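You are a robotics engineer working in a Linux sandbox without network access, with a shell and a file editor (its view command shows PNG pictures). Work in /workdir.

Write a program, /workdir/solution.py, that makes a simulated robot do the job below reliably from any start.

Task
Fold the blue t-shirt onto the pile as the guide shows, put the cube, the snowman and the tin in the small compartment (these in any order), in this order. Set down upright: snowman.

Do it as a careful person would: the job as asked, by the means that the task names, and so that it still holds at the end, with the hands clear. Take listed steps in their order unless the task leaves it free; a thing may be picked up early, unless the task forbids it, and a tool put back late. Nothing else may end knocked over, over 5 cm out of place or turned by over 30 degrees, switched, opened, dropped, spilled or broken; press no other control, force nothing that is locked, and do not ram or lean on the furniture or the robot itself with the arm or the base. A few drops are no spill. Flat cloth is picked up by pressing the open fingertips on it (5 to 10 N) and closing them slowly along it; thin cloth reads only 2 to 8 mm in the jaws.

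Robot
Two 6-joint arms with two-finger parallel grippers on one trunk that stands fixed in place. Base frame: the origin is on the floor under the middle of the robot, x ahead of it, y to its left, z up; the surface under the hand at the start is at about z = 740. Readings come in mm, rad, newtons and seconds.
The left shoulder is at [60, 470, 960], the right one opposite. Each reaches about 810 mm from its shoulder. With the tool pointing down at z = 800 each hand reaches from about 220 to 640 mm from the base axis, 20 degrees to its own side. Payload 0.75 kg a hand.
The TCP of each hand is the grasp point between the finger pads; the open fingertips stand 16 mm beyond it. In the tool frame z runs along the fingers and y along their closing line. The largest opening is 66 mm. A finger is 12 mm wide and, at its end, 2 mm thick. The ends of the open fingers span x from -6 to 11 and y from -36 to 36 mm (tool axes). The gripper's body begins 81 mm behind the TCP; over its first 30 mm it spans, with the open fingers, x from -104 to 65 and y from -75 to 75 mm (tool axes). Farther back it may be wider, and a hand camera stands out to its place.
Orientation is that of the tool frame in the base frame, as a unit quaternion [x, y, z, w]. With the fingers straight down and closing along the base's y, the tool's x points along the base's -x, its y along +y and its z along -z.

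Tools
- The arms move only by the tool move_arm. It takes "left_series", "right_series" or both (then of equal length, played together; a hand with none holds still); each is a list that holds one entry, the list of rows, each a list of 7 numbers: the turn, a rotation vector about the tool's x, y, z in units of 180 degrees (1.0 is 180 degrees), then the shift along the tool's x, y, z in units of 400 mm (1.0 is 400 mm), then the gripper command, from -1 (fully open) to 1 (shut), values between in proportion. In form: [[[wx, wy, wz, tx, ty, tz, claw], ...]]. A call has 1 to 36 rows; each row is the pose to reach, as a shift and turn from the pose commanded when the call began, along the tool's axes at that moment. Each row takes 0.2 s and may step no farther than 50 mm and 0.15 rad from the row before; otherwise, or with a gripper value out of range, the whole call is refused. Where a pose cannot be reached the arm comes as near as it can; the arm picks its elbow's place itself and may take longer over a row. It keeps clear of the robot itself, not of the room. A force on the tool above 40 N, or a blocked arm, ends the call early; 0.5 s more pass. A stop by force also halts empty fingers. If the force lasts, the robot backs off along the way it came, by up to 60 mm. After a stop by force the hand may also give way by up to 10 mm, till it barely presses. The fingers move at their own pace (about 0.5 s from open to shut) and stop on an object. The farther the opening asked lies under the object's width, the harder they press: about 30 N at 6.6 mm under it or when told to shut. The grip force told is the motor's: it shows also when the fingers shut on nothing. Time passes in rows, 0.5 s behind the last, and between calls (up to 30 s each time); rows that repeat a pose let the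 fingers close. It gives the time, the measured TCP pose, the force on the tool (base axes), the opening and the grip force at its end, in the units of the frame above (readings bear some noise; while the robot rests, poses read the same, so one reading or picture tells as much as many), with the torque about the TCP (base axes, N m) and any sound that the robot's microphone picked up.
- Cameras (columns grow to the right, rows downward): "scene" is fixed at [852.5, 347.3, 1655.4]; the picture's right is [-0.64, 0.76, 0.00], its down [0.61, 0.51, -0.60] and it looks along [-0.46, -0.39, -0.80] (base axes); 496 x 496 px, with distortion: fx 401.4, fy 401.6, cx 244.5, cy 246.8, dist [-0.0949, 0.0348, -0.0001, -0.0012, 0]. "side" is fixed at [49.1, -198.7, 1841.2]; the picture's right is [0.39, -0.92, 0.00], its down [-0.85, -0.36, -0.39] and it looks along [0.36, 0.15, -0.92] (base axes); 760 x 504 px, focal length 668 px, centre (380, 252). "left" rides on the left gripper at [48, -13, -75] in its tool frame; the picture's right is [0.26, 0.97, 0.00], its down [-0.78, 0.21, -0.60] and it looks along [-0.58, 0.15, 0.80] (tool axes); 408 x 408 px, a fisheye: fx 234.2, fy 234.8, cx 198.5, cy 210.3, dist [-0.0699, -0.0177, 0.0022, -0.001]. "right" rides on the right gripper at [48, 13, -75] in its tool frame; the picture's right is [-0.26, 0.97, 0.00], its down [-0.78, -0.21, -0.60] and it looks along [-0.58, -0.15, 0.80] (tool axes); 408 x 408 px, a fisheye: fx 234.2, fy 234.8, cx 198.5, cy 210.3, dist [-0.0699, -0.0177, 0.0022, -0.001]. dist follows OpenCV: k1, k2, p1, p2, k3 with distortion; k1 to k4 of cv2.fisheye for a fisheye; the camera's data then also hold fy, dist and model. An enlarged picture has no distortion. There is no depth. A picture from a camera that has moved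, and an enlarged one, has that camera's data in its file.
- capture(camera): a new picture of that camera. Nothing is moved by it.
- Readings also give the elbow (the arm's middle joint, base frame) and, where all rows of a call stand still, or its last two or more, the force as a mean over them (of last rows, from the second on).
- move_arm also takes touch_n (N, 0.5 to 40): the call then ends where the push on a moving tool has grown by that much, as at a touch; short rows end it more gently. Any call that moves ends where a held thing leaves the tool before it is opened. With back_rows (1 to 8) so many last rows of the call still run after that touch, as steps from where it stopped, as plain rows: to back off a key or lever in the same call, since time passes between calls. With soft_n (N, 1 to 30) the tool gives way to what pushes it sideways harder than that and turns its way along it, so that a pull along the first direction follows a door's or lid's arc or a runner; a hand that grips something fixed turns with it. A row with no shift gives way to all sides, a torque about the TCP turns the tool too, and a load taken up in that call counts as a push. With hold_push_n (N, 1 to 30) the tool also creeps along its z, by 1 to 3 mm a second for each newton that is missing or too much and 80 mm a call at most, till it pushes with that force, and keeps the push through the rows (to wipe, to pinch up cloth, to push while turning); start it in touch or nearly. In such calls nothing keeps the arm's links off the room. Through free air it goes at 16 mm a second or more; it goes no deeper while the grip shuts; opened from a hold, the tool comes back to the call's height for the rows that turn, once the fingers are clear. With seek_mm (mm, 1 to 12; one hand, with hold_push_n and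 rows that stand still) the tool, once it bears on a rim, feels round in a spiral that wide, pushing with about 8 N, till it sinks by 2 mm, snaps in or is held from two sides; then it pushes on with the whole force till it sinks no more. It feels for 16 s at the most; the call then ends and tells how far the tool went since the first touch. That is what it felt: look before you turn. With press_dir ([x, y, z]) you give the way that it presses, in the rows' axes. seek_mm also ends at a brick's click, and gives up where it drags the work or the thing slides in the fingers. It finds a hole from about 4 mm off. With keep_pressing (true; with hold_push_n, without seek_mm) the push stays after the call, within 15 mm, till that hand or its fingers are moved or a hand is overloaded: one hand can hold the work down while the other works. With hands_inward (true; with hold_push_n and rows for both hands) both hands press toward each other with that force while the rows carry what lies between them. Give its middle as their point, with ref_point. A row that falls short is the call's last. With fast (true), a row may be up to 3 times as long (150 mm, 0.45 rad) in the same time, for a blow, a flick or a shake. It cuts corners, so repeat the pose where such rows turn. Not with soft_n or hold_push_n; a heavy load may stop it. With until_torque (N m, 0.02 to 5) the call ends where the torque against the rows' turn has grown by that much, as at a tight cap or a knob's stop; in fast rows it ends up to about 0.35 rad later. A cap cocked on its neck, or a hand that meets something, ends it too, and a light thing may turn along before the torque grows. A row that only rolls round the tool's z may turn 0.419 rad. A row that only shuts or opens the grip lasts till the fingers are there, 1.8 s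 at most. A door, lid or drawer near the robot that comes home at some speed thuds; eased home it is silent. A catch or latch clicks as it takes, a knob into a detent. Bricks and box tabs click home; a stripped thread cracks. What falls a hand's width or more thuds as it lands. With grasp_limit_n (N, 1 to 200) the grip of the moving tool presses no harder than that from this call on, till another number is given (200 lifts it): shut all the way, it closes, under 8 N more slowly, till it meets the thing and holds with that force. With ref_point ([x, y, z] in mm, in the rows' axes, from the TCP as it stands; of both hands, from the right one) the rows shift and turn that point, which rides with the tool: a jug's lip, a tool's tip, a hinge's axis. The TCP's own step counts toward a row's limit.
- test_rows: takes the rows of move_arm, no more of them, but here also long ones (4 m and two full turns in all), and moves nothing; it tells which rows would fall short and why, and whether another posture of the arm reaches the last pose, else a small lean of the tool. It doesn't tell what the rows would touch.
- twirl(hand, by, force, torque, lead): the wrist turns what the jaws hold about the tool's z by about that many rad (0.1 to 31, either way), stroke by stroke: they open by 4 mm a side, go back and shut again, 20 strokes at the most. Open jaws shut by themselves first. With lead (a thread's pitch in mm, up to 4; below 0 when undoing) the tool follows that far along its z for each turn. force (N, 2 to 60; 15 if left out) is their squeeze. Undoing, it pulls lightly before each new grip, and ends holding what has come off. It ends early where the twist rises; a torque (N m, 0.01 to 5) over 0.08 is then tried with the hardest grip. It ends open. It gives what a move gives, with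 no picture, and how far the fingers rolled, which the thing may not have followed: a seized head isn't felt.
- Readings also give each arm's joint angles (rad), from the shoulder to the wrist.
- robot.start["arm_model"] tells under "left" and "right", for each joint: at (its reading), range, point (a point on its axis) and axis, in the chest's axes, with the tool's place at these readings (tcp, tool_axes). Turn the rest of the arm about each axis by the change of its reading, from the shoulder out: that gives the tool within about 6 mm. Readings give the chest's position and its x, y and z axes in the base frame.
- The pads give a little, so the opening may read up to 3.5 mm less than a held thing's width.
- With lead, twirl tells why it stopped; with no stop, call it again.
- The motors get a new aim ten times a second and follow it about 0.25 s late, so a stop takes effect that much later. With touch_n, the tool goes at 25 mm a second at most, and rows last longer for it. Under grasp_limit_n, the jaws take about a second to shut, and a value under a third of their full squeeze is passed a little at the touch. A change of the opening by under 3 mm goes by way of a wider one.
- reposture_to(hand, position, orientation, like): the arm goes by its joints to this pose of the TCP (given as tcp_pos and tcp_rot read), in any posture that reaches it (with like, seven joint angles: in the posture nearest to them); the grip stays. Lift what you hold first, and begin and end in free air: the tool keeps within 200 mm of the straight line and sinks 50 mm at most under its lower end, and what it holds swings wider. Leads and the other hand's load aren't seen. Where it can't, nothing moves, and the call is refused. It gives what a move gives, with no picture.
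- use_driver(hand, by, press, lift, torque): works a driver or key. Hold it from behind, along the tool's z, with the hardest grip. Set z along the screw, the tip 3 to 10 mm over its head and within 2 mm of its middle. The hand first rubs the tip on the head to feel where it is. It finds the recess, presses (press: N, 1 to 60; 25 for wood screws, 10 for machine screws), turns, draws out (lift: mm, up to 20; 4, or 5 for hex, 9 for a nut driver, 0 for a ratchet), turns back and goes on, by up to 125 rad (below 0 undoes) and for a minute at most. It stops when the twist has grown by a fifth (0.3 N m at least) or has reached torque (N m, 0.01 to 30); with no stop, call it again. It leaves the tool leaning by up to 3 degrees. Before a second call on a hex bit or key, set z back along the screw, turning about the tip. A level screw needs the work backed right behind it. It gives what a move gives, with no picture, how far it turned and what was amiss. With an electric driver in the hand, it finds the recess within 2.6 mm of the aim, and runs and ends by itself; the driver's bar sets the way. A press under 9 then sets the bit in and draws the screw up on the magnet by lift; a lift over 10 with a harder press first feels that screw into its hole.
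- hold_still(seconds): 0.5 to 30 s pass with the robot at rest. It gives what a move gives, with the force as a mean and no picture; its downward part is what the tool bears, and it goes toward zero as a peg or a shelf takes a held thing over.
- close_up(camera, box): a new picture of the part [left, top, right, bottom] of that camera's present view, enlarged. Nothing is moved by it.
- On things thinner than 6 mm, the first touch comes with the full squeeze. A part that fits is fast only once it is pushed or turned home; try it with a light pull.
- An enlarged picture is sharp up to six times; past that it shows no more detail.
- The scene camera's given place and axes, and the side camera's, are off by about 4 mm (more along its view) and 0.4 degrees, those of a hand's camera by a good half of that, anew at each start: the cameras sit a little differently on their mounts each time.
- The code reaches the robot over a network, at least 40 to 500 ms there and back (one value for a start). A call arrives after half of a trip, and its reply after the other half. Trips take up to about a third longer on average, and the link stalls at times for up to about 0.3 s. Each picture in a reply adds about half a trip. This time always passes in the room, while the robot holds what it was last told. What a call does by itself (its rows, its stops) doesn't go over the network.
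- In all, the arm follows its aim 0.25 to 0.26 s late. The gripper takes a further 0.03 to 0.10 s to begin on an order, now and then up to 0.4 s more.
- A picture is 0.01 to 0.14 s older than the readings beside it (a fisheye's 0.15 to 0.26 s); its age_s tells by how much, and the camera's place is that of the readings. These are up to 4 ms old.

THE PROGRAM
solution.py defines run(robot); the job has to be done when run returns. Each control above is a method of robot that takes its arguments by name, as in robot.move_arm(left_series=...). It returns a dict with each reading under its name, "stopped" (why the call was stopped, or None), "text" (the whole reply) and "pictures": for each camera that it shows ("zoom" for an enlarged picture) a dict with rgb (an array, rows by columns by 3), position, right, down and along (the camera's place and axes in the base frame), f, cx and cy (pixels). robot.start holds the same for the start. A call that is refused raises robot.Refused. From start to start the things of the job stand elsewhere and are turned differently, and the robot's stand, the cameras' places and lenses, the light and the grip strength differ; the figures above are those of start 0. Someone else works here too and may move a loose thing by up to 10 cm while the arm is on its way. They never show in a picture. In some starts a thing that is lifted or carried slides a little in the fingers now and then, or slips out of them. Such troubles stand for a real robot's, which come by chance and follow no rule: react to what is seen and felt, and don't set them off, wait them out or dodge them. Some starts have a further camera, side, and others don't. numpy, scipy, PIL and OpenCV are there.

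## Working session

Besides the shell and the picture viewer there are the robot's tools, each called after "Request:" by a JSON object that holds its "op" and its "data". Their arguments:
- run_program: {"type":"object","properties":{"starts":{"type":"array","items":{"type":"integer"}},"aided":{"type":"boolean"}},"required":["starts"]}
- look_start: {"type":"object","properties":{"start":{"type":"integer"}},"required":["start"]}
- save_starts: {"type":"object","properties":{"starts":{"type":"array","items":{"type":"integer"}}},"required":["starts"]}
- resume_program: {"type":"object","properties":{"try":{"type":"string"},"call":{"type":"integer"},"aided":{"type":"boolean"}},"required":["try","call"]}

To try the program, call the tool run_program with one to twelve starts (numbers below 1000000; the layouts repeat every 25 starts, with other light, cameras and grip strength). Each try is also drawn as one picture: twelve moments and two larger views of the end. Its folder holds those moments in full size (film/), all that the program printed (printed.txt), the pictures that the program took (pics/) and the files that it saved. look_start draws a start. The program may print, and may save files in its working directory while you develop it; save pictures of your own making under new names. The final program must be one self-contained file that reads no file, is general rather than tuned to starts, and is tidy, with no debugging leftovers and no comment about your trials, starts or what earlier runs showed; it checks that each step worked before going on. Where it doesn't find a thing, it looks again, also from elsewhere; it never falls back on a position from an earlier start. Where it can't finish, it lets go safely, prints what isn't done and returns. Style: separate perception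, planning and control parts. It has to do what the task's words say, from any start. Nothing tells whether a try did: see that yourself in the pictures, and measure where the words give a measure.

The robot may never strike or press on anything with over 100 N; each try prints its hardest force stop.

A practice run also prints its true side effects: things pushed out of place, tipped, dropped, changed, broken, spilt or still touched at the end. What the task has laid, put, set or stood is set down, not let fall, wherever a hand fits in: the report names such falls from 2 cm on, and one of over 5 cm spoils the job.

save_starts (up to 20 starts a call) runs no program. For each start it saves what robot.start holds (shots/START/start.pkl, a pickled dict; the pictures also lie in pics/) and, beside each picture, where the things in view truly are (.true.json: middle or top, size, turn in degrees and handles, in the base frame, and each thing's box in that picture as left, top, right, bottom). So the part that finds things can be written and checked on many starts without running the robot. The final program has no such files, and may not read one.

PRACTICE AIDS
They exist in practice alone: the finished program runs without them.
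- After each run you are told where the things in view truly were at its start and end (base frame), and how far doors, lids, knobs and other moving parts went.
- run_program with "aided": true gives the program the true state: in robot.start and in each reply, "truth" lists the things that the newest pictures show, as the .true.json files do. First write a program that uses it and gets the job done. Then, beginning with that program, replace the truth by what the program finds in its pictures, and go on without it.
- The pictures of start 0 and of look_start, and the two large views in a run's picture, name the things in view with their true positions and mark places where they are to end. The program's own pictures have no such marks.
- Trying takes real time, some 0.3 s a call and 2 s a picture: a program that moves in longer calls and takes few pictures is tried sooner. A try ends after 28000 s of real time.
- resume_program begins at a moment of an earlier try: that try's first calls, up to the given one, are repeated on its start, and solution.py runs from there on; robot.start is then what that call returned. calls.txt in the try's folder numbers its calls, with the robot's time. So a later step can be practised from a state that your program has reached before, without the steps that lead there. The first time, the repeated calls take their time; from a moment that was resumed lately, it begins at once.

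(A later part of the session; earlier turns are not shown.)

```bash
cd /workdir; cat src/e_plan1.py; cat dev/sum.sh; cat build.sh
```

```text
# ======================================================================================================================
# Planning: the shirt
# ======================================================================================================================

HEAP_AREA, SPREAD_AREA = 31000, 48000
FOLD_LINE, HEM_LINE, CUFF_AT = 72.0, 68.0, np.array([234.0, 176.0])


def corner_grip(shirt, corner, depth=13.0, opening=36.0, slack=45.0, pitch=0.0):
    """Closes across a corner of the cloth."""
    inward = shirt.inward(corner)
    grip = Grip(corner + depth * inward, heading(inward) + 90, opening, slack, pitch=pitch)
    grip.inward = inward
    return grip


def hanging_grip(shirt, corner):
    return corner_grip(shirt, corner, 17.0, 46.0, slack=30.0, pitch=22.0)


def tip_grips(shirt, hand, hamper):
    """Where a hand may take the shirt to hang it, the best first: what sticks out, rather on its own side."""
    middle, bias = shirt.points.mean(0), SIDE[hand] * (0.25 if len(shirt.points) < HEAP_AREA else 0.8)
    tips = sorted((tip for tip, _ in shirt.tips()), key=lambda tip: -bias * (tip - middle)[1] - norm(tip - middle))
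    return [hanging_grip(shirt, tip) for tip in [tip for tip in tips if hamper.distance(tip) > 25] or tips]


def cuff_grips(shirt, halved, hamper):
    """The cuffs that show, each with the hand that has to hold it for the shirt to come to lie face down."""
    grips = []
    for lower, upper in shirt.cuffs() if len(shirt.points) > HEAP_AREA else []:
        corner = shirt.on_outline(lower)[0]
        right = corner[1] < shirt.points[:, 1].mean() if halved else (upper > lower) != shirt.print_shows
        if hamper.distance(corner) > 25 and shirt.sticks_out(lower, upper):
            grips.append(("right" if right else "left", hanging_grip(shirt, corner)))
    return sorted(grips, key=lambda choice: choice[0] != "right")


def sleeve_grips(shirt):
    """A cuff that shows, and the corner that the outline reaches from there after both shoulders' length."""
    for lower, upper in shirt.cuffs():
        sense, size = np.sign(upper - lower), len(shirt.outline)
        ends = [index for index in upper + sense * np.arange(370, 490) if shirt.is_corner(index, 45)]
        if ends:
            pair = sorted(shirt.on_outline(lower, max(ends, key=lambda end: shirt.bends[end % size])), key=lambda c: -c[1])
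            if norm(pair[0] - pair[1]) > 260:
                return dict(zip(HANDS, [corner_grip(shirt, corner) for corner in pair]))
    return None


def trailing_corner(shirt, side):
    """Of a shirt dragged away from one side: where to take the end that trails, and whether a cuff lies flat there."""
    last = shirt.outline[(side * shirt.outline[:, 1]).argmax()]
    for index in sorted((a for a, _ in shirt.corners(38)), key=lambda a: -shirt.outline[a, 0]):
        run, end = shirt.straight_run(index, side, 95)
        before, corner, after = shirt.on_outline(index - 40 * side, index, index + 47 * side)
        square = 70 < side * wrap(heading(after - corner) - heading(corner - before)) < 100
        if side * (last - corner)[1] < 15 and square and 47 < run < 92:
            return shirt.on_outline(index + side * (run if end > 0 else min(run - 20, 45)))[0], True
    return last, False


def folded_shoulder_grips(shirt):
    """With the shoulders folded down over the body, toward the robot: the sleeves' top edges beside the body."""
    frame, grips = shirt.frame, {}
    for side in (1, -1):
        tucked = shirt.sleeve_step(side) > 1.5
        v = side * (shirt.width / 2 + (12 if tucked else 17))
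        slope = np.nan_to_num(shirt.along(v + side * 8)[0] - shirt.along(v - side * 4)[0]) / 12
        inward = unit(frame.along - side * frame.across * np.clip(slope, -0.3, 0.35))
        grips["left" if side * frame.across[1] > 0 else "right"] = Grip.on_edge(
            frame.world(shirt.along(v)[0], v), inward, 14 if tucked else 17, slack=15)
    return grips if all(np.isfinite(grip.point).all() for grip in grips.values()) else None


def open_shoulder_grips(shirt):
    """With the collar in the outline, on the side away from the robot: the sleeves' top edges beyond the seams."""
    tips, grips = shirt.collar(), {}
    if not tips or abs(wrap(heading(np.diff(shirt.on_outline(*tips), axis=0)[0]) - 90)) > 70:
        return None
    for hand, tip in zip(("right", "left"), tips):
        index = tip + SIDE[hand] * (shirt.straight_run(tip, SIDE[hand], 126, 70)[0] - 14)
        before, edge, after = shirt.on_outline(index - 12, index, index + 12)
        grips[hand] = Grip.on_edge(edge, left_of(unit(after - before)), 16, slack=20)
    return grips


def arc(arm, start, end, height, count=8, twist=(0.0, 0.0, 0.0)):
    """Steps along half an ellipse, on which the hand also makes a turn, given as a vector in degrees."""
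    steps = []
    for share in np.arange(1, count + 1) / count:
        position = start + (end - start) * (1 - np.cos(np.pi * share)) / 2 + UP * height * np.sin(np.pi * share)
        steps.append(reachable(arm.chain, position, turn(np.radians(twist) * share) @ arm.rotation, speed=150))
    return steps


def cuff_grip(shirt, side):
    """The outermost end of a sleeve of the flat shirt."""
    sleeve = shirt.sleeve(side)
    u = sleeve[(side * sleeve[:, 1]).argmax(), 0] - 16
    edge = shirt.frame.world(u, shirt.across(u)[(1 + side) // 2])
    return Grip.on_edge(edge, -side * shirt.frame.across, 22, slack=10, scoop=22)


def cuff_fold_steps(arm, shirt, grip, side):
    """Takes a cuff over the shirt, so that its side follows and comes to lie along the fold line.

    A sleeve straightens as it is drawn, so the cuff is mirrored from nearer to where it lies on a taut shirt.
    """
    seen = shirt.frame.local(grip.end) * (1, side)
    u, v = seen + np.clip(CUFF_AT - seen, -9, 9)
    end = shirt.frame.world(u + 10, side * (2 * FOLD_LINE + 4 - v))
    return arc(arm, at(grip.end, TABLE + 3), at(end, TABLE + 14.5 - 2.5 * side), 0.58 * (v - FOLD_LINE))


def hem_grip(shirt, side):
    """The shirt's side at a corner of the hem."""
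    u = shirt.u[(side * shirt.v - 0.4 * shirt.u).argmax()] + 14
    edge = shirt.frame.world(u, shirt.across(u)[(1 + side) // 2])
    return Grip.on_edge(edge, -side * shirt.frame.across, 17, slack=10, scoop=15, yaw=shirt.frame.angle)


def hem_fold_steps(arm, shirt, grip, side):
    """Takes a corner of the hem over the fold line; the fingers turn with it."""
    end = shirt.frame.world(14, side * (2 * HEM_LINE - shirt.width / 2 + 15))
    return arc(arm, at(grip.end, TABLE + 3), at(end, TABLE + 9), 42, 6, side * 32 * at(shirt.frame.along, 0))


def collar_grips(shirt):
    """The shoulders to both sides of the collar, once the sides are folded in."""
    frame, grips = shirt.frame, {}
    for hand, edge in zip(("right", "left"), shirt.across(shirt.length - 45)):
        v, inward = SIDE[hand] * min(abs(edge) - 8, 70), direction(frame.angle + 180 + SIDE[hand] * 30)
        grips[hand] = Grip.on_edge(frame.world(shirt.along(v)[1], v), inward, 21, slack=10)
    return grips


def length_fold_steps(arms, shirt, grips):
    """Takes the shoulders over to the hem, so that the collar lies on top."""
    fold, ways = (shirt.length - 42) / 2, {}
    for hand, grip in grips.items():
        u, v = shirt.frame.local(grip.end)
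        end = at(shirt.frame.world(2 * fold - u, v), TABLE + 18)
        ways[hand] = arc(arms[hand], at(grip.end, TABLE + 3), end, 85, 12, -SIDE[hand] * 50 * UP)
    return kept_apart(arms, ways)


class Carry:
    """Takes the folded shirt up by its sides at the collar's end, and lays it on the pile from the fold on.

    The packet's frame runs from the collar to the fold, the pile's from its middle to the collar. The fingers reach in
    past the hem's sides, which lie hidden at the two points `hem`.
    """

    SCOOP, STEEP, FOLD_AT, DRIFT = 30.0, 75.0, -86.0, 4.0

    def __init__(self, packet, hem, table_edge):
        self.frame = frame = packet.frame
        self.fold = np.mean([packet.u[side * packet.v > 40].max() for side in (1, -1)]) - 2
        u = max(np.nanmean([packet.along(v)[0] for v in (-60, 60)]) + 24, frame.local(hem)[:, 0].mean() - 8,
                frame.local((table_edge + 18, frame.origin[1]))[0])
        self.reach, self.grips = self.fold - u, {}
        sides = np.array([packet.across(u + shift) for shift in (-4, 0, 4)])
        if np.isnan(sides).any():
            raise Trouble("the folded t-shirt has no straight sides")
        for hand, edge, hidden in zip(("right", "left"), np.median(sides, 0), np.sort(frame.local(hem)[:, 1])):
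            bite = np.clip(SIDE[hand] * (edge - hidden) + 20, 27, 46)
            self.grips[hand] = Grip.on_edge(frame.world(u, edge), -SIDE[hand] * frame.across, bite, 8, slack=0,
                                            scoop=self.SCOOP, yaw=frame.angle)
        self.opening = max(grip.opening for grip in self.grips.values())

    def step(self, arm, position, slope, spin):
        """The hand turns with the cloth's slope, and by `spin` about the vertical."""
        side, angle = SIDE[arm.name], self.frame.angle + spin
        slant = np.radians(self.SCOOP + 18 * np.sin(np.radians(slope))) * at(direction(angle + 90 - side * 90), 0)
        return reachable(arm.chain, position, turn(-slant) @ tool(angle + 0.8 * side * slope), speed=140)

    def steps(self, arms, pile):
        spin, level, ways = wrap(pile.angle - self.frame.angle - 180), Hamper.PILE_TOP, {}
        run, rise = self.reach * direction(self.STEEP)
        for hand, grip in self.grips.items():
            arm, way = arms[hand], []
            v = self.frame.local(grip.end)[1]
            aim = -v - self.DRIFT
            for slope in np.linspace(0, self.STEEP, 8)[1:]:
                u, z = np.array([self.reach, self.reach - 2]) * direction(slope)
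                way.append(self.step(arm, at(self.frame.world(self.fold - u, v), TABLE + 5 + z), slope, 0))
            high = level + rise + 22
            ends = at(self.frame.world(self.fold - run, v), high), at(pile.world(self.FOLD_AT + 8, aim), high)
            for share in np.r_[(1 - np.cos(np.linspace(0, np.pi, 15))) / 2, 1, 1, 1]:
                way.append(self.step(arm, ends[0] + share * (ends[1] - ends[0]), self.STEEP, share * spin))
            for slope in np.linspace(self.STEEP, 0, 8):
                u, z = np.array([self.reach, self.reach - 6]) * direction(slope)
                position = at(pile.world(self.FOLD_AT + u - 18 * (slope / self.STEEP) ** 2, aim), level + 8 + z)
                way.append(self.step(arm, position, slope, spin))
            ways[hand] = way
        return kept_apart(arms, ways)


def take_back_grip(shirt, pile):
    """The middle of that part of the shirt which lies on the pile."""
    points = shirt.points[(np.abs(pile.local(shirt.points)) < 60).all(1)]
    middle = points[np.linalg.norm(points - points.mean(0), axis=1).argmin()]
    return Grip(middle, pile.angle + 90, 50, 45, Hamper.PILE_TOP + 4)


def pat_steps(arm, pile):
    """The open fingertips press the shirt flat on the pile, at one place after another."""
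    steps = []
    for u, v in ((48, 24), (0, 24), (-48, 24), (-48, -24), (0, -24), (48, -24)):
        low = at(pile.world(u, v), Hamper.PILE_TOP + 5)
        rotation = eased(arm.chain, low, leaned(arm.chain, low, tool(pile.angle - 180)))
        steps += [Step(low + 56 * UP, rotation, 56), Step(low, speed=110), Step(seconds=0.3), Step(low + 56 * UP)]
    return steps


# ======================================================================================================================
# Planning: the hamper and the small things
# ======================================================================================================================

def slide_steps(arm, hamper, poses):
    """For a hand that holds the hamper's divider: the Steps that take the hamper through poses of x, y and heading."""
    last, steps = np.array([*hamper.origin, hamper.angle]), []
    for pose in np.array(poses, float):
        count = int(max(norm(pose[:2] - last[:2]) / 18, abs(pose[2] - last[2]) / 7)) + 2
        for x, y, angle in np.linspace(last, pose, count + 1)[1:]:
            position = at(Frame((x, y), angle).world(Hamper.DIVIDER, 0), TABLE + 12)
            yaw = yaw_of(arm.rotation) + angle - hamper.angle
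            steps.append(Step(position, eased(arm.chain, position, leaned(arm.chain, position, tool(yaw)))))
        last = pose
    return steps


class Obstacles:
    """What stands about on the table, as upright posts in rows of x, y, radius and the height of the top."""

    def __init__(self, guide, things=(), shirt=None, hamper=None):
        posts = [(*thing.xy, thing.kind.width * (0.68 if thing.kind.square else 0.5), thing.floor + thing.kind.height)
                 for thing in things]
        if shirt is not None:
            posts += [(*point, 4.0, TABLE + 50) for point in shirt.outline[::10]]
        if hamper is not None:
            posts += [(*point, 1.0, Hamper.RIM) for point in hamper.world(*Hamper.rim(12.0)[0].T)]
            posts += [(*hamper.world(Hamper.DIVIDER, v), 1.0, Hamper.RIM) for v in range(-108, 109, 12)]
            posts += [(*hamper.world(Hamper.PILE + 85, v), 6.0, Hamper.PILE_TOP + 30) for v in range(-80, 81, 10)]
        self.guide, self.posts = guide, np.array(posts + [(0.0, 0.0, 0.0, 0.0)])

    def room(self, centres, radii):
        """How far a set of balls stays off the posts, the guide and the table."""
        aside = np.linalg.norm(centres[:, None, :2] - self.posts[:, :2], axis=-1) - self.posts[:, 2]
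        above = centres[:, None, 2] - self.posts[:, 3]
        rooms = np.where(above > 0, np.hypot(np.maximum(aside, 0), above), aside) - radii[:, None]
        return min(rooms.min(), self.guide.room(centres, radii), (centres[:, 2] - radii).min() - TABLE + 8)

    def hand_room(self, chain, position, rotation, opening):
        centres, radii = chain.balls(position, rotation)
        fingers = np.array([(0, side * (opening / 2 + 1 + back / 8), -back) for side in (-1, 1) for back in (3, 20, 40)])
        return self.room(np.r_[position + fingers @ rotation.T, centres[1:]], np.r_[[4.0, 6.0, 9.0] * 2, radii[1:]])

    def highest_between(self, start, end, margin):
        line = np.linspace(start[:2], end[:2], 30)
        aside = np.linalg.norm(line[:, None] - self.posts[:, :2], axis=-1).min(0) - self.posts[:, 2]
        return np.max(self.posts[aside < margin, 3], initial=TABLE)


class Transfer:
    """How a hand takes a thing and sets it down at one of several spots, leaning alike at both so it stays upright.

    A spot is a point on the floor there with the yaws that the hand may have.
    """

    PAST_WAIST = 8.0

    def __init__(self, chain, thing, spots, obstacles):
        self.chain, self.thing, self.obstacles = chain, thing, obstacles
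        self.opening, self.release = min(OPEN, thing.kind.width + 26), thing.kind.width + 9
        yaws = thing.angle + np.arange(0, 360, 90 if thing.kind.square else 15)
        plans = []
        for pitch in np.arange(0, 51, 5.0):
            take = min((self.pose(thing.waist, yaw, pitch, self.opening) for yaw in yaws), key=lambda pose: pose[0])
            puts = [self.pose(spot + thing.kind.waist * UP, yaw, pitch, self.release, self.errand(spot))
                    for spot, choice in spots for yaw in choice]
            put = min(puts, key=lambda pose: pose[0])
            plans.append((take[0] + put[0] + 0.6 * pitch, take[1:], put[1:]))
        self.cost, self.take, self.put = min(plans, key=lambda plan: plan[0])
        self.goal = self.put[0] - self.PAST_WAIST * self.put[1][:, 2] - thing.kind.waist * UP

    def errand(self, spot):
        climb = self.obstacles.highest_between(self.thing.xy, spot, 60) - TABLE
        return 0.02 * norm(spot[:2] - self.thing.xy) + 0.2 * climb

    def pose(self, waist, yaw, pitch, opening, cost=0.0):
        """The cost, the position and the rotation for holding a thing's waist."""
        rotation = tool(yaw, pitch)
        position = waist + self.PAST_WAIST * rotation[:, 2]
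        strain = self.chain.strain(np.array([position, position + 70 * UP]), np.array([rotation[:, 2]] * 2)).max()
        roll = abs(wrap(yaw - bearing(self.chain, position)))
        cost += 20 * max(strain + 3, 0) + 0.06 * roll + 3 * max(0, roll - 120)
        if cost < 400:
            cost += 4 * max(9 - self.obstacles.hand_room(self.chain, position, rotation, opening), 0)
        return cost, position, rotation

    def carry_steps(self):
        """Low over the table and whatever lies between, turning only about the vertical."""
        (start, first), (end, last) = self.take, self.put
        rise = self.obstacles.highest_between(start, end, 60) + 14 - self.thing.floor
        toward = [bearing(self.chain, position) for position in (start, end)]
        yaws = [angle + wrap(yaw_of(rotation) - angle) for angle, rotation in zip(toward, (first, last))]
        steps = []
        for share in np.linspace(0, 1, 9):
            position = at(start + share * (end - start), start[2] + rise)
            rotation = turn(np.radians(share * (yaws[1] - yaws[0])) * UP) @ first
            steps.append(Step(position, eased(self.chain, position, rotation), speed=140))
        return steps


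def parking_spots(chain, bare, grid, obstacles, nearest_x):
    """Spots on bare wood at the left, out of the way of the folding."""
    free = grow(bare, -40 / grid.pitch)
    points = table_points((max(nearest_x, 290), 601), (355, 571), 30)
    return [(point, [bearing(chain, point) + twist for twist in (-45, 0, 45)]) for point in points
            if grid.value(free, point) and obstacles.room(point[None] + 12 * UP, np.zeros(1)) > 19
            and (np.linalg.norm(obstacles.posts[:, :2] - point[:2], axis=1) > 100).all()
            and obstacles.guide.room(point[None], np.zeros(1)) > 80]


def compartment_spot(hamper, kind):
    """The things stand in a row along the small compartment; the fingers close along that row."""
    u, v = {TIN: (0, 62), CUBE: (6, -2), SNOWMAN: (2, -64)}[kind]
    return at(hamper.world(Hamper.COMPARTMENT + u, v), Hamper.FLOOR), [hamper.angle, hamper.angle + 180]


for d in runs/$1_start*; do echo "== $d"; grep -E "^!!|^pile[0-9 ]|^way|^packet|^strip|^carry|undone|take_back$| end$|Trouble:|Halted:" $d/log.txt | sed -e 's/corners.*neck/neck/' -e 's/ look [0-9]* over//' | cut -c1-${2:-150} | awk '/^way/{printf "%s; ", substr($0,6); w=1; next} {if(w)print ""; w=0; print}'; done
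#!/bin/bash
cd /workdir
if [ -n "$1" ]; then cat src/*.py dev/dbg.py "$@" > solution.py; else cat src/*.py > solution.py; fi
python3 -m py_compile solution.py && wc -l solution.py
```

```bash
cd /workdir; head -60 runs/022_start126/log.txt | cut -c1-260; cat dev/y_common.py | head -150
```

```text
edge 226.0 near 262 guide [736, -229, -11] offset [-8, 27, -1]
[77 t=139.3 real=191] top0 look3 area=25422 hem=[[400, -70, 741], [429, -84, 742]] sl=[[386, -56, 743], [447, -166, 741]] neck=[464, -41, 742] open=0.29 top=795.0
[81 t=149.1 real=202] hamper look4 [482, -366, -26] c=0.27 true=([499, -397, 752], -116.0, 0)
  tin look5 r=230 [436, 124, 0] s=1.00 true=([444, 97, 752], 144.0, 0)
  cube look5 r=230 [398, 321, 0] s=0.77 true=([404, 295, 758], 91.0, 0)
  tin look6 r=45 [436, 120, 0] s=1.00 true=([444, 97, 752], 144.0, 0)
  cube look6 r=230 [398, 321, 0] s=0.77 true=([404, 295, 758], 91.0, 0)
  cube look7 r=45 [398, 318, 0] s=1.32 true=([404, 295, 758], 91.0, 0)
  tin look8 r=230 [220, 32, 0] s=0.42 true=([444, 97, 752], 144.0, 0)
  cube look8 r=230 [220, -9, 6] s=0.30 true=([404, 295, 758], 91.0, 0)
  tin look9 r=230 [220, 139, 0] s=0.33 true=([444, 97, 752], 144.0, 0)
  tin look12 r=230 [772, -23, 0] s=0.31 true=([444, 97, 752], 144.0, 0)
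  tin look13 r=45 [767, -28, 0] s=0.32 true=([444, 97, 752], 144.0, 0)
  tin look14 r=230 [222, 164, 0] s=0.45 true=([444, 97, 752], 144.0, 0)
  snowman look14 r=230 [286, 264, 0] s=1.05 true=([294, 238, 771], -119.0, 0)
  snowman look15 r=45 [288, 264, 0] s=1.12 true=([294, 238, 771], -119.0, 0)
[129 t=245.9 real=360] park
  snowman look16 r=45 [288, 264, 0] s=1.12 true=([294, 238, 771], -119.0, 0)
  snowman look18 r=45 [286, 264, 0] s=1.12 true=([294, 238, 771], -119.0, 0)
plan snowman cost=3 lean=0 yaw=-45->-10 goal=[331, 421, 740]
[141 t=268.8 real=385] picked snowman | l aim=[286, 264, 753] d=[-2.0, -0.3, -0.8] rot=[0.0, 0.3, 0.1] F=[0, 0, 6] gap=35.7 q=[46, 21, 125, -5, 37, -2]
!! play: Halted('the left hand lost its hold')
[143 t=271.9 real=388] free_hands
[144 t=274.1 real=390] park
  snowman look19 r=45 [296, 249, 0] s=1.13 true=([303, 223, 771], -63.0, 0)
  snowman look21 r=45 [297, 248, 0] s=1.11 true=([303, 223, 771], -63.0, 0)
plan snowman cost=4 lean=0 yaw=-45->-10 goal=[331, 421, 740]
[157 t=297.6 real=416] picked snowman | l aim=[297, 248, 753] d=[-2.2, 0.9, -1.3] rot=[0.1, 0.3, 0.5] F=[-1, 2, 2] gap=36.5 q=[47, 23, 120, -5, 39, -1]
!! play: Halted('the left hand lost its hold')
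[160 t=303.7 real=423] free_hands
[161 t=305.8 real=425] park
  snowman look23 r=230 [340, 422, 0] s=0.99 true=([349, 398, 771], -4.0, 0)
  snowman look24 r=45 [342, 420, 0] s=1.11 true=([349, 398, 771], -4.0, 0)
[174 t=324.2 real=450] park
  cube look25 r=45 [398, 318, 0] s=1.30 true=([404, 295, 758], 91.0, 0)
[177 t=328.4 real=456] park
  tin look26 r=45 [437, 121, 0] s=1.00 true=([444, 97, 752], 144.0, 0)
  tin look28 r=45 [436, 121, 0] s=1.00 true=([444, 97, 752], 144.0, 0)
plan tin cost=6 lean=0 yaw=-45->-10 goal=[511, 391, 740]
[189 t=352.8 real=482] picked tin | l aim=[436, 121, 752] d=[-1.3, 1.1, -1.8] rot=[0.2, 0.1, -0.1] F=[-4, 3, 2] gap=48.2 q=[45, 51, 65, -5, 65, -3]
[193 t=364.3 real=495] set
  tin look29 r=45 [510, 392, 0] s=0.98 true=([517, 370, 752], 179.0, 0)
[199 t=371.0 real=504] hamper look30 [486, -361, -26] c=0.27 true=([499, -397, 752], -116.0, 0)
[199 t=371.0 real=504] move_hamper
[204 t=385.5 real=520] slid [486, -439, -26]
[207 t=389.7 real=526] hamper look31 [480, -439, -26] c=0.27 true=([497, -473, 752], -116.0, 0)
[207 t=389.7 real=526] take_back
[207 t=389.7 real=526] fold
[213 t=395.5 real=536] top1 look32 area=25272 hem=[[400, -70, 741], [429, -84, 742]] sl=[[386, -56, 743], [447, -166, 741]] neck=[464, -41, 742] open=0.29 top=795.0
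way: corner r
[213 t=395.5 real=536] lay_by_corner
[221 t=427.7 real=640] pinch yaw58/lean20 | r aim=[424, -168, 745] d=[1.2, -6.9, -3.8] rot=[-0.3, -0.1, 0.2] F=[4, -1, 5] gap=1.4 q=[30, 32, 110, 24, 25, -47]
[221 t=427.7 real=640] pinch yaw58/lean20 | r aim=[424, -168, 745] d=[1.2, -6.9, -3.8] rot=[-0.3, -0.1, 0.2] F=[4, -1, 5] gap=1.4 q=[30, 32, 110, 24, 25, -47]
trailing [381, 7] False
trailing [464, 4] False
[231 t=457.2 real=844] lay_by_sleeves
!! play: Halted('left hand out of reach, approached as far as the arm can: row 2 (row 2: joint 2 at its end (1 is at the shoulder); short by 10.0 mm and 0.0 rad)')
[239 t=473.8 real=930] pinch yaw-102/lean25 | l aim=[460, -18, 749] d=[-5.0, 13.5, -12.1] rot=[1.5, 0.2, 0.8] F=[-2, 3, 4] gap=1.8 q=[46, 70, 32, 17, 67, -65]
[239 t=473.8 real=930] pinch yaw-102/lean25 | l aim=[460, -18, 749] d=[-5.0, 13.5, -12.1] rot=[1.5, 0.2, 0.8] F=[-2, 3, 4] gap=1.8 q=[46, 70, 32, 17, 67, -65]
[249 t=488.0 real=1022] stretch 382
# dev harness for the Job
def hook(owner,name,after=None,before=None):
    f=owner[name] if isinstance(owner,dict) else getattr(owner,name)
    def g(*a,**k):
        if before: before(*a,**k)
        try: r=f(*a,**k)
        except Exception as e:
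            if not getattr(e,'noted',0): 
                e.noted=1; note(f'!! {name}:',repr(e)[:200]); S['bad']=S.get('bad',0)+1
                if S['bad']>S.get('most',5) or S.get('tops',0)>S.get('most_tops',13): raise RuntimeError('too many troubles')
            raise
        if after: after(r,*a,**k)
        return r
    if isinstance(owner,dict): owner[name]=g
    else: setattr(owner,name,g)
G=globals(); S=dict(n=0)
def pics(V): return [[dict(p.__dict__) for p in v] for v in V]
def tag(name): S['n']+=1; S['tag']=f"{S['n']:02d}{name}"; return S['tag']
def looked(V,rig,centre,radius,height=420.,hands=HANDS,tiles=2):
    if S.get('tops',0)>S.get('most_tops',14) or time.time()-T0>S.get('cap',2500): raise RuntimeError('too many rounds')
    S['V']=V; S['look']=(np.array(centre),radius,height,hands); S['k']=S.get('k',0)+1
    keep(f"look{S['k']:03d}",dict(V=pics(V),look=S['look'],things=dict(rig.robot.things),offset=rig.arms['left'].calibration.x[9:12]))
hook(G,'look_down',looked)
def flat_view(name,z,V=None,c=None,rad=None):
    g=Grid.around(S['look'][0] if c is None else c,rad or S['look'][1],1.0); save(name,bright(g.view((V or S['V'])[-1],z)[0]))
def shirt_seen(s,sight,z=TABLE+4):
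    S['tops']=S.get('tops',0)+1; name=f"top{S['tops']-1}"; flat_view(name,z); log(sight.rig,f"{name} look{S['k']} area={len(s.points)} "+truth_shirt(sight.rig))
hook(Sight,'see_shirt',shirt_seen)
hook(Sight,'__init__',lambda r,s,rig: note('edge',s.edge,'near',r0(s.near),'guide',r0([*rig.guide.origin,rig.guide.angle]),'offset',r0(rig.arms['left'].calibration.x[9:12])))
def tr(rig,name):
    t=rig.robot.things.get(name); return t and (r0(t['centre']),t.get('yaw'),t.get('tilt'))
hook(Sight,'see_hamper',lambda H,s,*a,**k: log(s.rig,f"hamper look{S['k']} {r0([*H.origin,H.angle])} c={H.contrast:.2f} true={tr(s.rig,'brown gift hamper')}"))
hook(Sight,'best_sighting',lambda t,s,kind,p,c,r,*a,**k: t.score>0.3 and note(f"  {kind.name} look{S['k']} r={r:.0f} {r0([*t.xy,t.angle])} s={t.score:.2f} true={tr(s.rig,kind.name)}"))
hook(G,'pinch',lambda r,rig,grips,*a,**k: log(rig,'pinch '+' '.join(f"yaw{yaw_of(g.rotation):.0f}/lean{lean_of(g.rotation):.0f}" for g in grips.values()),*grips))
hook(G,'stretch',lambda r,rig,*a: log(rig,f'stretch {r:.0f}'))
hook(G,'pick_up',lambda r,rig,p: log(rig,f'picked {p.thing.kind.name}','left'),lambda rig,p: note(f"plan {p.thing.kind.name} cost={p.cost:.0f} lean={lean_of(p.take[1]):.0f} yaw={yaw_of(p.take[1]):.0f}->{yaw_of(p.put[1]):.0f} goal={r0(p.goal)}"))
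hook(G,'set_down',lambda r,rig,p: log(rig,'set'))
hook(G,'slide_hamper',lambda r,rig,H,poses: log(rig,f'slid {r0(poses[-1])}'))
hook(G,'trailing_corner',lambda r,s,side: note('trailing',r0(r[0]),r[1]))
def dragged(s,job,hand,twist): S['drags']=S.get('drags',0)+1; flat_view(f"drag{S['drags']-1}",745)
hook(Job,'drag_out',dragged)
hook(Shirt,'square_end',lambda r,s,*a: note('hem',r and (r0([*s.frame.origin,s.frame.angle,s.width,s.length]),[len(s.sleeve(i)) for i in (1,-1)],s.print_shows)))
for n_ in ('hand_over','lay_by_corner','lay_by_sleeves','lay_by_shoulders','fold','see_packet','park','load','turn_hamper','move_hamper','free_hands'): hook(Job,n_,before=(lambda n_: lambda job,*a: log(job.rig,n_))(n_))
hook(Job,'way_to_spread',lambda r,*a: note('way:',r[0],*[h[0] for h in r[2]]))
hook(Job,'fold_in',before=lambda job,s,hand,g,plan: note('fold_in',hand,plan.__name__,'hem side',r0((SIDE[hand]*s.v[s.u<70]).max())))
hook(Job,'see_packet',lambda p,job,f: note('packet',r0([np.ptp(p.u),np.ptp(p.v)])))
hook(G,'collar_grips',lambda r,s: note('strip',[r0(np.diff(s.across(u)))[0] for u in (10,40,80,120,160,200,240,280)],r0(s.length)))
hook(Rig,'play')
def main(robot,body):
    rig=begin(robot); job=Job(rig)
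    try: body(job)
    except Exception: note(traceback.format_exc())
    log(rig,'end')
```

```bash
cd /workdir; for d in runs/021_start* runs/022_start*; do echo $d; grep -E "calib|offset" $d/log.txt | head -4 | cut -c1-250; done
```

```text
runs/021_start100
edge 195.0 near 281 guide [639, -2, 15] offset [3, 0, 0]
runs/021_start101
edge 237.0 near 263 guide [753, -254, -10] offset [-7, 5, 1]
runs/021_start102
edge 284.0 near 294 guide [743, -13, -8] offset [-4, 1, 1]
runs/021_start103
edge 233.0 near 268 guide [663, -105, -7] offset [6, -6, 0]
runs/021_start105
edge 234.0 near 265 guide [651, 29, -7] offset [1, -1, 2]
runs/021_start107
edge 300.0 near 310 guide [778, -189, 6] offset [11, 0, 0]
runs/021_start108
edge 339.0 near 328 guide [768, -260, -5] offset [1, -2, 1]
runs/021_start109
edge 232.0 near 268 guide [691, -188, -9] offset [-7, 10, -2]
runs/021_start110
edge 185.0 near 267 guide [706, -145, 15] offset [-2, 1, 1]
runs/021_start112
edge 331.0 near 321 guide [760, -160, 0] offset [0, 4, 0]
runs/021_start116
edge 239.0 near 269 guide [720, -70, 10] offset [-8, -9, -4]
runs/021_start123
edge 276.0 near 286 guide [786, -70, -6] offset [-14, -3, 1]
runs/022_start125
edge 182.0 near 271 guide [622, -5, 15] offset [-6, 3, 0]
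runs/022_start126
edge 226.0 near 262 guide [736, -229, -11] offset [-8, 27, -1]
runs/022_start129
edge 280.0 near 290 guide [736, -239, 16] offset [-13, -1, -1]
runs/022_start131
edge 230.0 near 260 guide [737, -186, 18] offset [-3, 1, 0]
runs/022_start132
edge 291.0 near 301 guide [767, -175, 6] offset [2, 6, 1]
runs/022_start133
edge 333.0 near 318 guide [762, -268, -6] offset [-7, 0, 2]
runs/022_start134
edge 228.0 near 267 guide [686, -197, -8] offset [-8, -3, 1]
runs/022_start137
edge 351.0 near 339 guide [782, -142, -1] offset [17, 6, 1]
runs/022_start138
edge 230.0 near 261 guide [704, -167, -11] offset [-18, -3, -2]
runs/022_start139
edge 247.0 near 280 guide [739, -88, 2] offset [14, -6, 0]
runs/022_start145
edge 237.0 near 275 guide [663, 20, -2] offset [2, -1, 1]
runs/022_start148
edge 285.0 near 295 guide [795, -76, -7] offset [1, -2, 0]
```

```bash
cd /workdir; for d in runs/022_start*; do echo $d $(grep -E "^edge" $d/log.txt); grep -B3 -E "^fold_in left cuff" $d/log.txt | grep "^hem" | cut -c1-100; done; grep -E "body" runs/022_start*/log.txt | cut -c1-260; cat dev/dbg.py; cat dev/z_smooth.py
```

```text
runs/022_start125 edge 182.0 near 271 guide [622, -5, 15] offset [-6, 3, 0]
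hem ([269, 4, 357, 254, 339], [4536, 4480], np.False_)
runs/022_start126 edge 226.0 near 262 guide [736, -229, -11] offset [-8, 27, -1]
hem ([272, -3, 5, 252, 334], [4467, 3925], np.False_)
runs/022_start129 edge 280.0 near 290 guide [736, -239, 16] offset [-13, -1, -1]
hem ([292, -10, 2, 257, 338], [4614, 4226], np.False_)
runs/022_start131 edge 230.0 near 260 guide [737, -186, 18] offset [-3, 1, 0]
hem ([253, 9, 2, 256, 344], [4986, 4551], np.False_)
runs/022_start132 edge 291.0 near 301 guide [767, -175, 6] offset [2, 6, 1]
hem ([303, 4, 359, 258, 340], [4066, 4069], np.False_)
hem ([305, 14, 354, 258, 338], [4370, 4012], np.False_)
runs/022_start133 edge 333.0 near 318 guide [762, -268, -6] offset [-7, 0, 2]
hem ([322, 9, 359, 258, 332], [4936, 4484], np.False_)
hem ([320, 14, 357, 251, 334], [4774, 4872], np.False_)
runs/022_start134 edge 228.0 near 267 guide [686, -197, -8] offset [-8, -3, 1]
hem ([266, -2, 2, 257, 340], [4317, 4566], np.False_)
hem ([267, -2, 1, 257, 337], [3814, 4339], np.False_)
runs/022_start137 edge 351.0 near 339 guide [782, -142, -1] offset [17, 6, 1]
hem ([340, -1, 1, 258, 334], [4176, 4085], np.False_)
runs/022_start138 edge 230.0 near 261 guide [704, -167, -11] offset [-18, -3, -2]
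hem ([260, 6, 0, 256, 337], [4747, 4217], np.False_)
runs/022_start139 edge 247.0 near 280 guide [739, -88, 2] offset [14, -6, 0]
hem ([280, 0, 0, 254, 341], [5083, 4443], np.False_)
runs/022_start145 edge 237.0 near 275 guide [663, 20, -2] offset [2, -1, 1]
hem ([273, 13, 358, 248, 337], [5035, 4860], np.False_)
hem ([271, -11, 6, 252, 336], [4828, 4320], np.False_)
runs/022_start148 edge 285.0 near 295 guide [795, -76, -7] offset [1, -2, 0]
hem ([290, 9, 360, 256, 340], [4299, 4491], np.False_)
runs/022_start126/log.txt:!! play: Halted("left hand out of reach, approached as far as the arm can: row 3 (row 3: the arm would meet the robot's body; short by 17.0 mm and 0.017 rad)")
runs/022_start126/log.txt:    try: body(job)
runs/022_start126/log.txt:  File "solution.py", line 2580, in body
runs/022_start131/log.txt:!! play: Halted("left hand out of reach, approached as far as the arm can: row 20 (row 20: the arm would meet the robot's body; short by 10.0 mm and 0.035 rad)")
runs/022_start131/log.txt:!! play: Halted("left hand out of reach, approached as far as the arm can: row 19 (row 19: the arm would meet the robot's body; short by 6.0 mm and 0.017 rad)")
runs/022_start131/log.txt:!! play: Halted("left hand out of reach, approached as far as the arm can: row 1 (row 1: the arm would meet the robot's body; short by 15.0 mm and 0.052 rad)")
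runs/022_start131/log.txt:    try: body(job)
runs/022_start131/log.txt:  File "solution.py", line 2580, in body
runs/022_start134/log.txt:    try: body(job)
runs/022_start134/log.txt:  File "solution.py", line 2580, in body
runs/022_start145/log.txt:    try: body(job)
runs/022_start145/log.txt:  File "solution.py", line 2580, in body
# ---- development helpers
import pickle, time, sys, os, traceback
T0=time.time()
class Spy:
    def __init__(s,robot):
        s.r=robot; s.start=robot.start; s.Refused=robot.Refused; s.truth=robot.start.get('truth'); s.n=0; s.t=robot.start.get('time_s',0); s.last=robot.start; s.things={}
        for t in s.truth or []: s.things[t['name']]=t
    def __getattr__(s,name):
        f=getattr(s.r,name)
        def call(**k):
            s.n+=1; r=f(**k); s.t=r.get('time_s',s.t)
            if 'time_s' in r: s.last=r
            for t in r.get('truth') or []: s.things[t['name']]=t
            return r
        return call
def r1(v): return np.round(np.asarray(v,float),1).tolist()
def r0(v): return np.round(np.asarray(v,float)).astype(int).tolist()
def log(rig,tag,*hands):
    s=f"[{rig.robot.n} t={rig.robot.t} real={time.time()-T0:.0f}] {tag}"
    for h in hands:
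        a=rig.arms[h]; p,R=a.pose(); s+=f" | {h[0]} aim={r0(a.position)} d={r1(p-a.position)} rot={r1(np.degrees(turn_vector(R@a.rotation.T)))} F={r0(a.force)} gap={a.gap} q={r0(np.degrees(a.q))}"
    note(s)
def keep(name,obj): pickle.dump(obj,open(name+'.pkl','wb'))
def save(name,im): cv2.imwrite(name+'.jpg',np.ascontiguousarray(im[...,::-1]) if im.ndim==3 else im,[1,92])
def note(*a):
    with open('log.txt','a') as f: print(*a,file=f)
def truth_shirt(rig):
    t=rig.robot.things.get('blue baby t-shirt')
    return '' if not t else f"hem={r0(t['own_corners'][:2])} sl={r0(t['own_corners'][2:])} neck={r0(t['neck'])} open={t.get('lies_open')} top={t.get('top_z')}"
def scene_shot(rig,name,c,rad):
    for cam in ('scene','side'):
        if cam not in rig.fixed: continue
        P=rig.fixed[cam]; c=np.array(c,float); u=P.project(c); k=P.focal[0]*rad/norm(c-P.position); H,W=P.rgb.shape[:2]
        try:
            r=rig.robot.close_up(camera=cam,box=[int(v) for v in (max(0,u[0]-k),max(0,u[1]-k),min(W,u[0]+k),min(H,u[1]+k))])
            im=r['pictures']['zoom']['rgb']; o=(im.shape[1]-im.shape[0])//2; save(f'{name}_{cam}',bright(im[:,o:o+im.shape[0]]))
        except Exception as e: note('no shot',e)
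def bright(im): return np.clip(im*(215/np.percentile(im,97)),0,255).astype(np.uint8)
def begin(robot):
    import re
    number=int(re.search(r'start(\d+)',os.getcwd()).group(1)); f=f'/workdir/cache/start{number}.pkl'; spy=Spy(robot)
    resumed='arm_model' not in robot.start or robot.start.get('time_s',0)>0
    if resumed: spy.start=pickle.load(open(f,'rb'))
    else: pickle.dump(dict(robot.start),open(f,'wb'))
    fixed={c:Picture(p) for c,p in spy.start['pictures'].items() if c in('scene','side')}
    rig=Rig(spy); rig.fixed=fixed; rig.number=number; rig.resumed=resumed
    if resumed:
        rig.wait()
        for a in rig.arms.values(): a.opening=a.gap
    return rig
def T(rig):
    t=rig.robot.things['blue baby t-shirt']; c=np.array(t['own_corners'])[:,:2]
    return dict(h1=c[0],h2=c[1],s1=c[2],s2=c[3],neck=np.array(t['neck'][:2]))
def low_view(rig,hand,name,c,z):
    arm=rig.arms[hand]; toward=bearing(arm.chain,c); stand_by(rig,'left' if hand=='right' else 'right')
    eye=at(np.array(c[:2])-210*direction(toward),z+150); rot=eased(arm.chain,eye,tool(toward,30)); p=eye-rot@(48,0,-91); rot=eased(arm.chain,p,rot)
    if arm.chain.strain(p,rot[:,2])>0: return
    rig.travel(**{hand:Step(p,rot,OPEN)}); rig.wait(); ring=np.array([at(c[:2]+115*direction(a),z) for a in range(0,360,20)])
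    save(name,bright(hand_views(rig,hand,ring)[0].rgb))
def pile_truth(rig):
    T=rig.robot.things; t=T['blue baby t-shirt']; teal=T['folded teal baby t-shirt']; F=Frame(teal['centre'],teal['yaw']+90)
    return f"top {t['top_z']} corners {r0(F.local(np.array(t['corners'])))} neck {r0(F.local(t['neck']))}"
def judged(r,B,P,tol):
    if S.get('jk')==S['k']: return note('pile strict',tol,r)
    S['jk']=S['k']
    rig=S['job'].rig; k=S['piles']=S.get('piles',-1)+1; flat_view(f'pile{k}',795,None,P.origin,130)
    note(f'pile{k} look',S['k'],'over',r0(B.overhangs(P)),'angle',r0(wrap(B.frame.angle-P.angle)),'fill',round(len(B.points)/B.length/B.width,2),r,pile_truth(rig))
hook(Folded,'faults',judged)
def before_pat(job):
    job.sight.see_hamper(); flat_view(f"laid{S.get('piles',-1)+1}",795,None,job.sight.pile.origin,130); B=job.sight.stacked_shirt()
    note('pilelaid look',S['k'],B and r0(B.overhangs(job.sight.pile)),pile_truth(job.rig))
hook(Job,'pat',before=before_pat)
hook(Job,'take_back',before=lambda job: log(job.rig,'take_back'))
hook(Carry,'__init__',lambda r,c,p,hem,e: note('carry hem',r0(p.frame.local(hem)[:,1]),'ends',[r0(p.frame.local(g.end)[1]) for g in c.grips.values()],'reach',r0([c.reach,c.fold-p.u.min()]),'open',[r0(g.opening) for g in c.grips.values()]))
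hook(Job,'check_compartment',lambda r,job,hand: (flat_view('final',770,[job.sight.hamper_pictures],job.sight.hamper.origin,210),note('loaded',[k.name for k in job.loaded],pile_truth(job.rig))))
def body(job):
    S['job']=job; n=job.rig.number; S['cap']=5000; S['most_tops']=60; S['most']=20
    for part in (job.do,job.tidy_up):
        try: part()
        except SETBACKS: note(traceback.format_exc())
    note('undone',job.left_undone())
def run(robot): main(robot,body)
```

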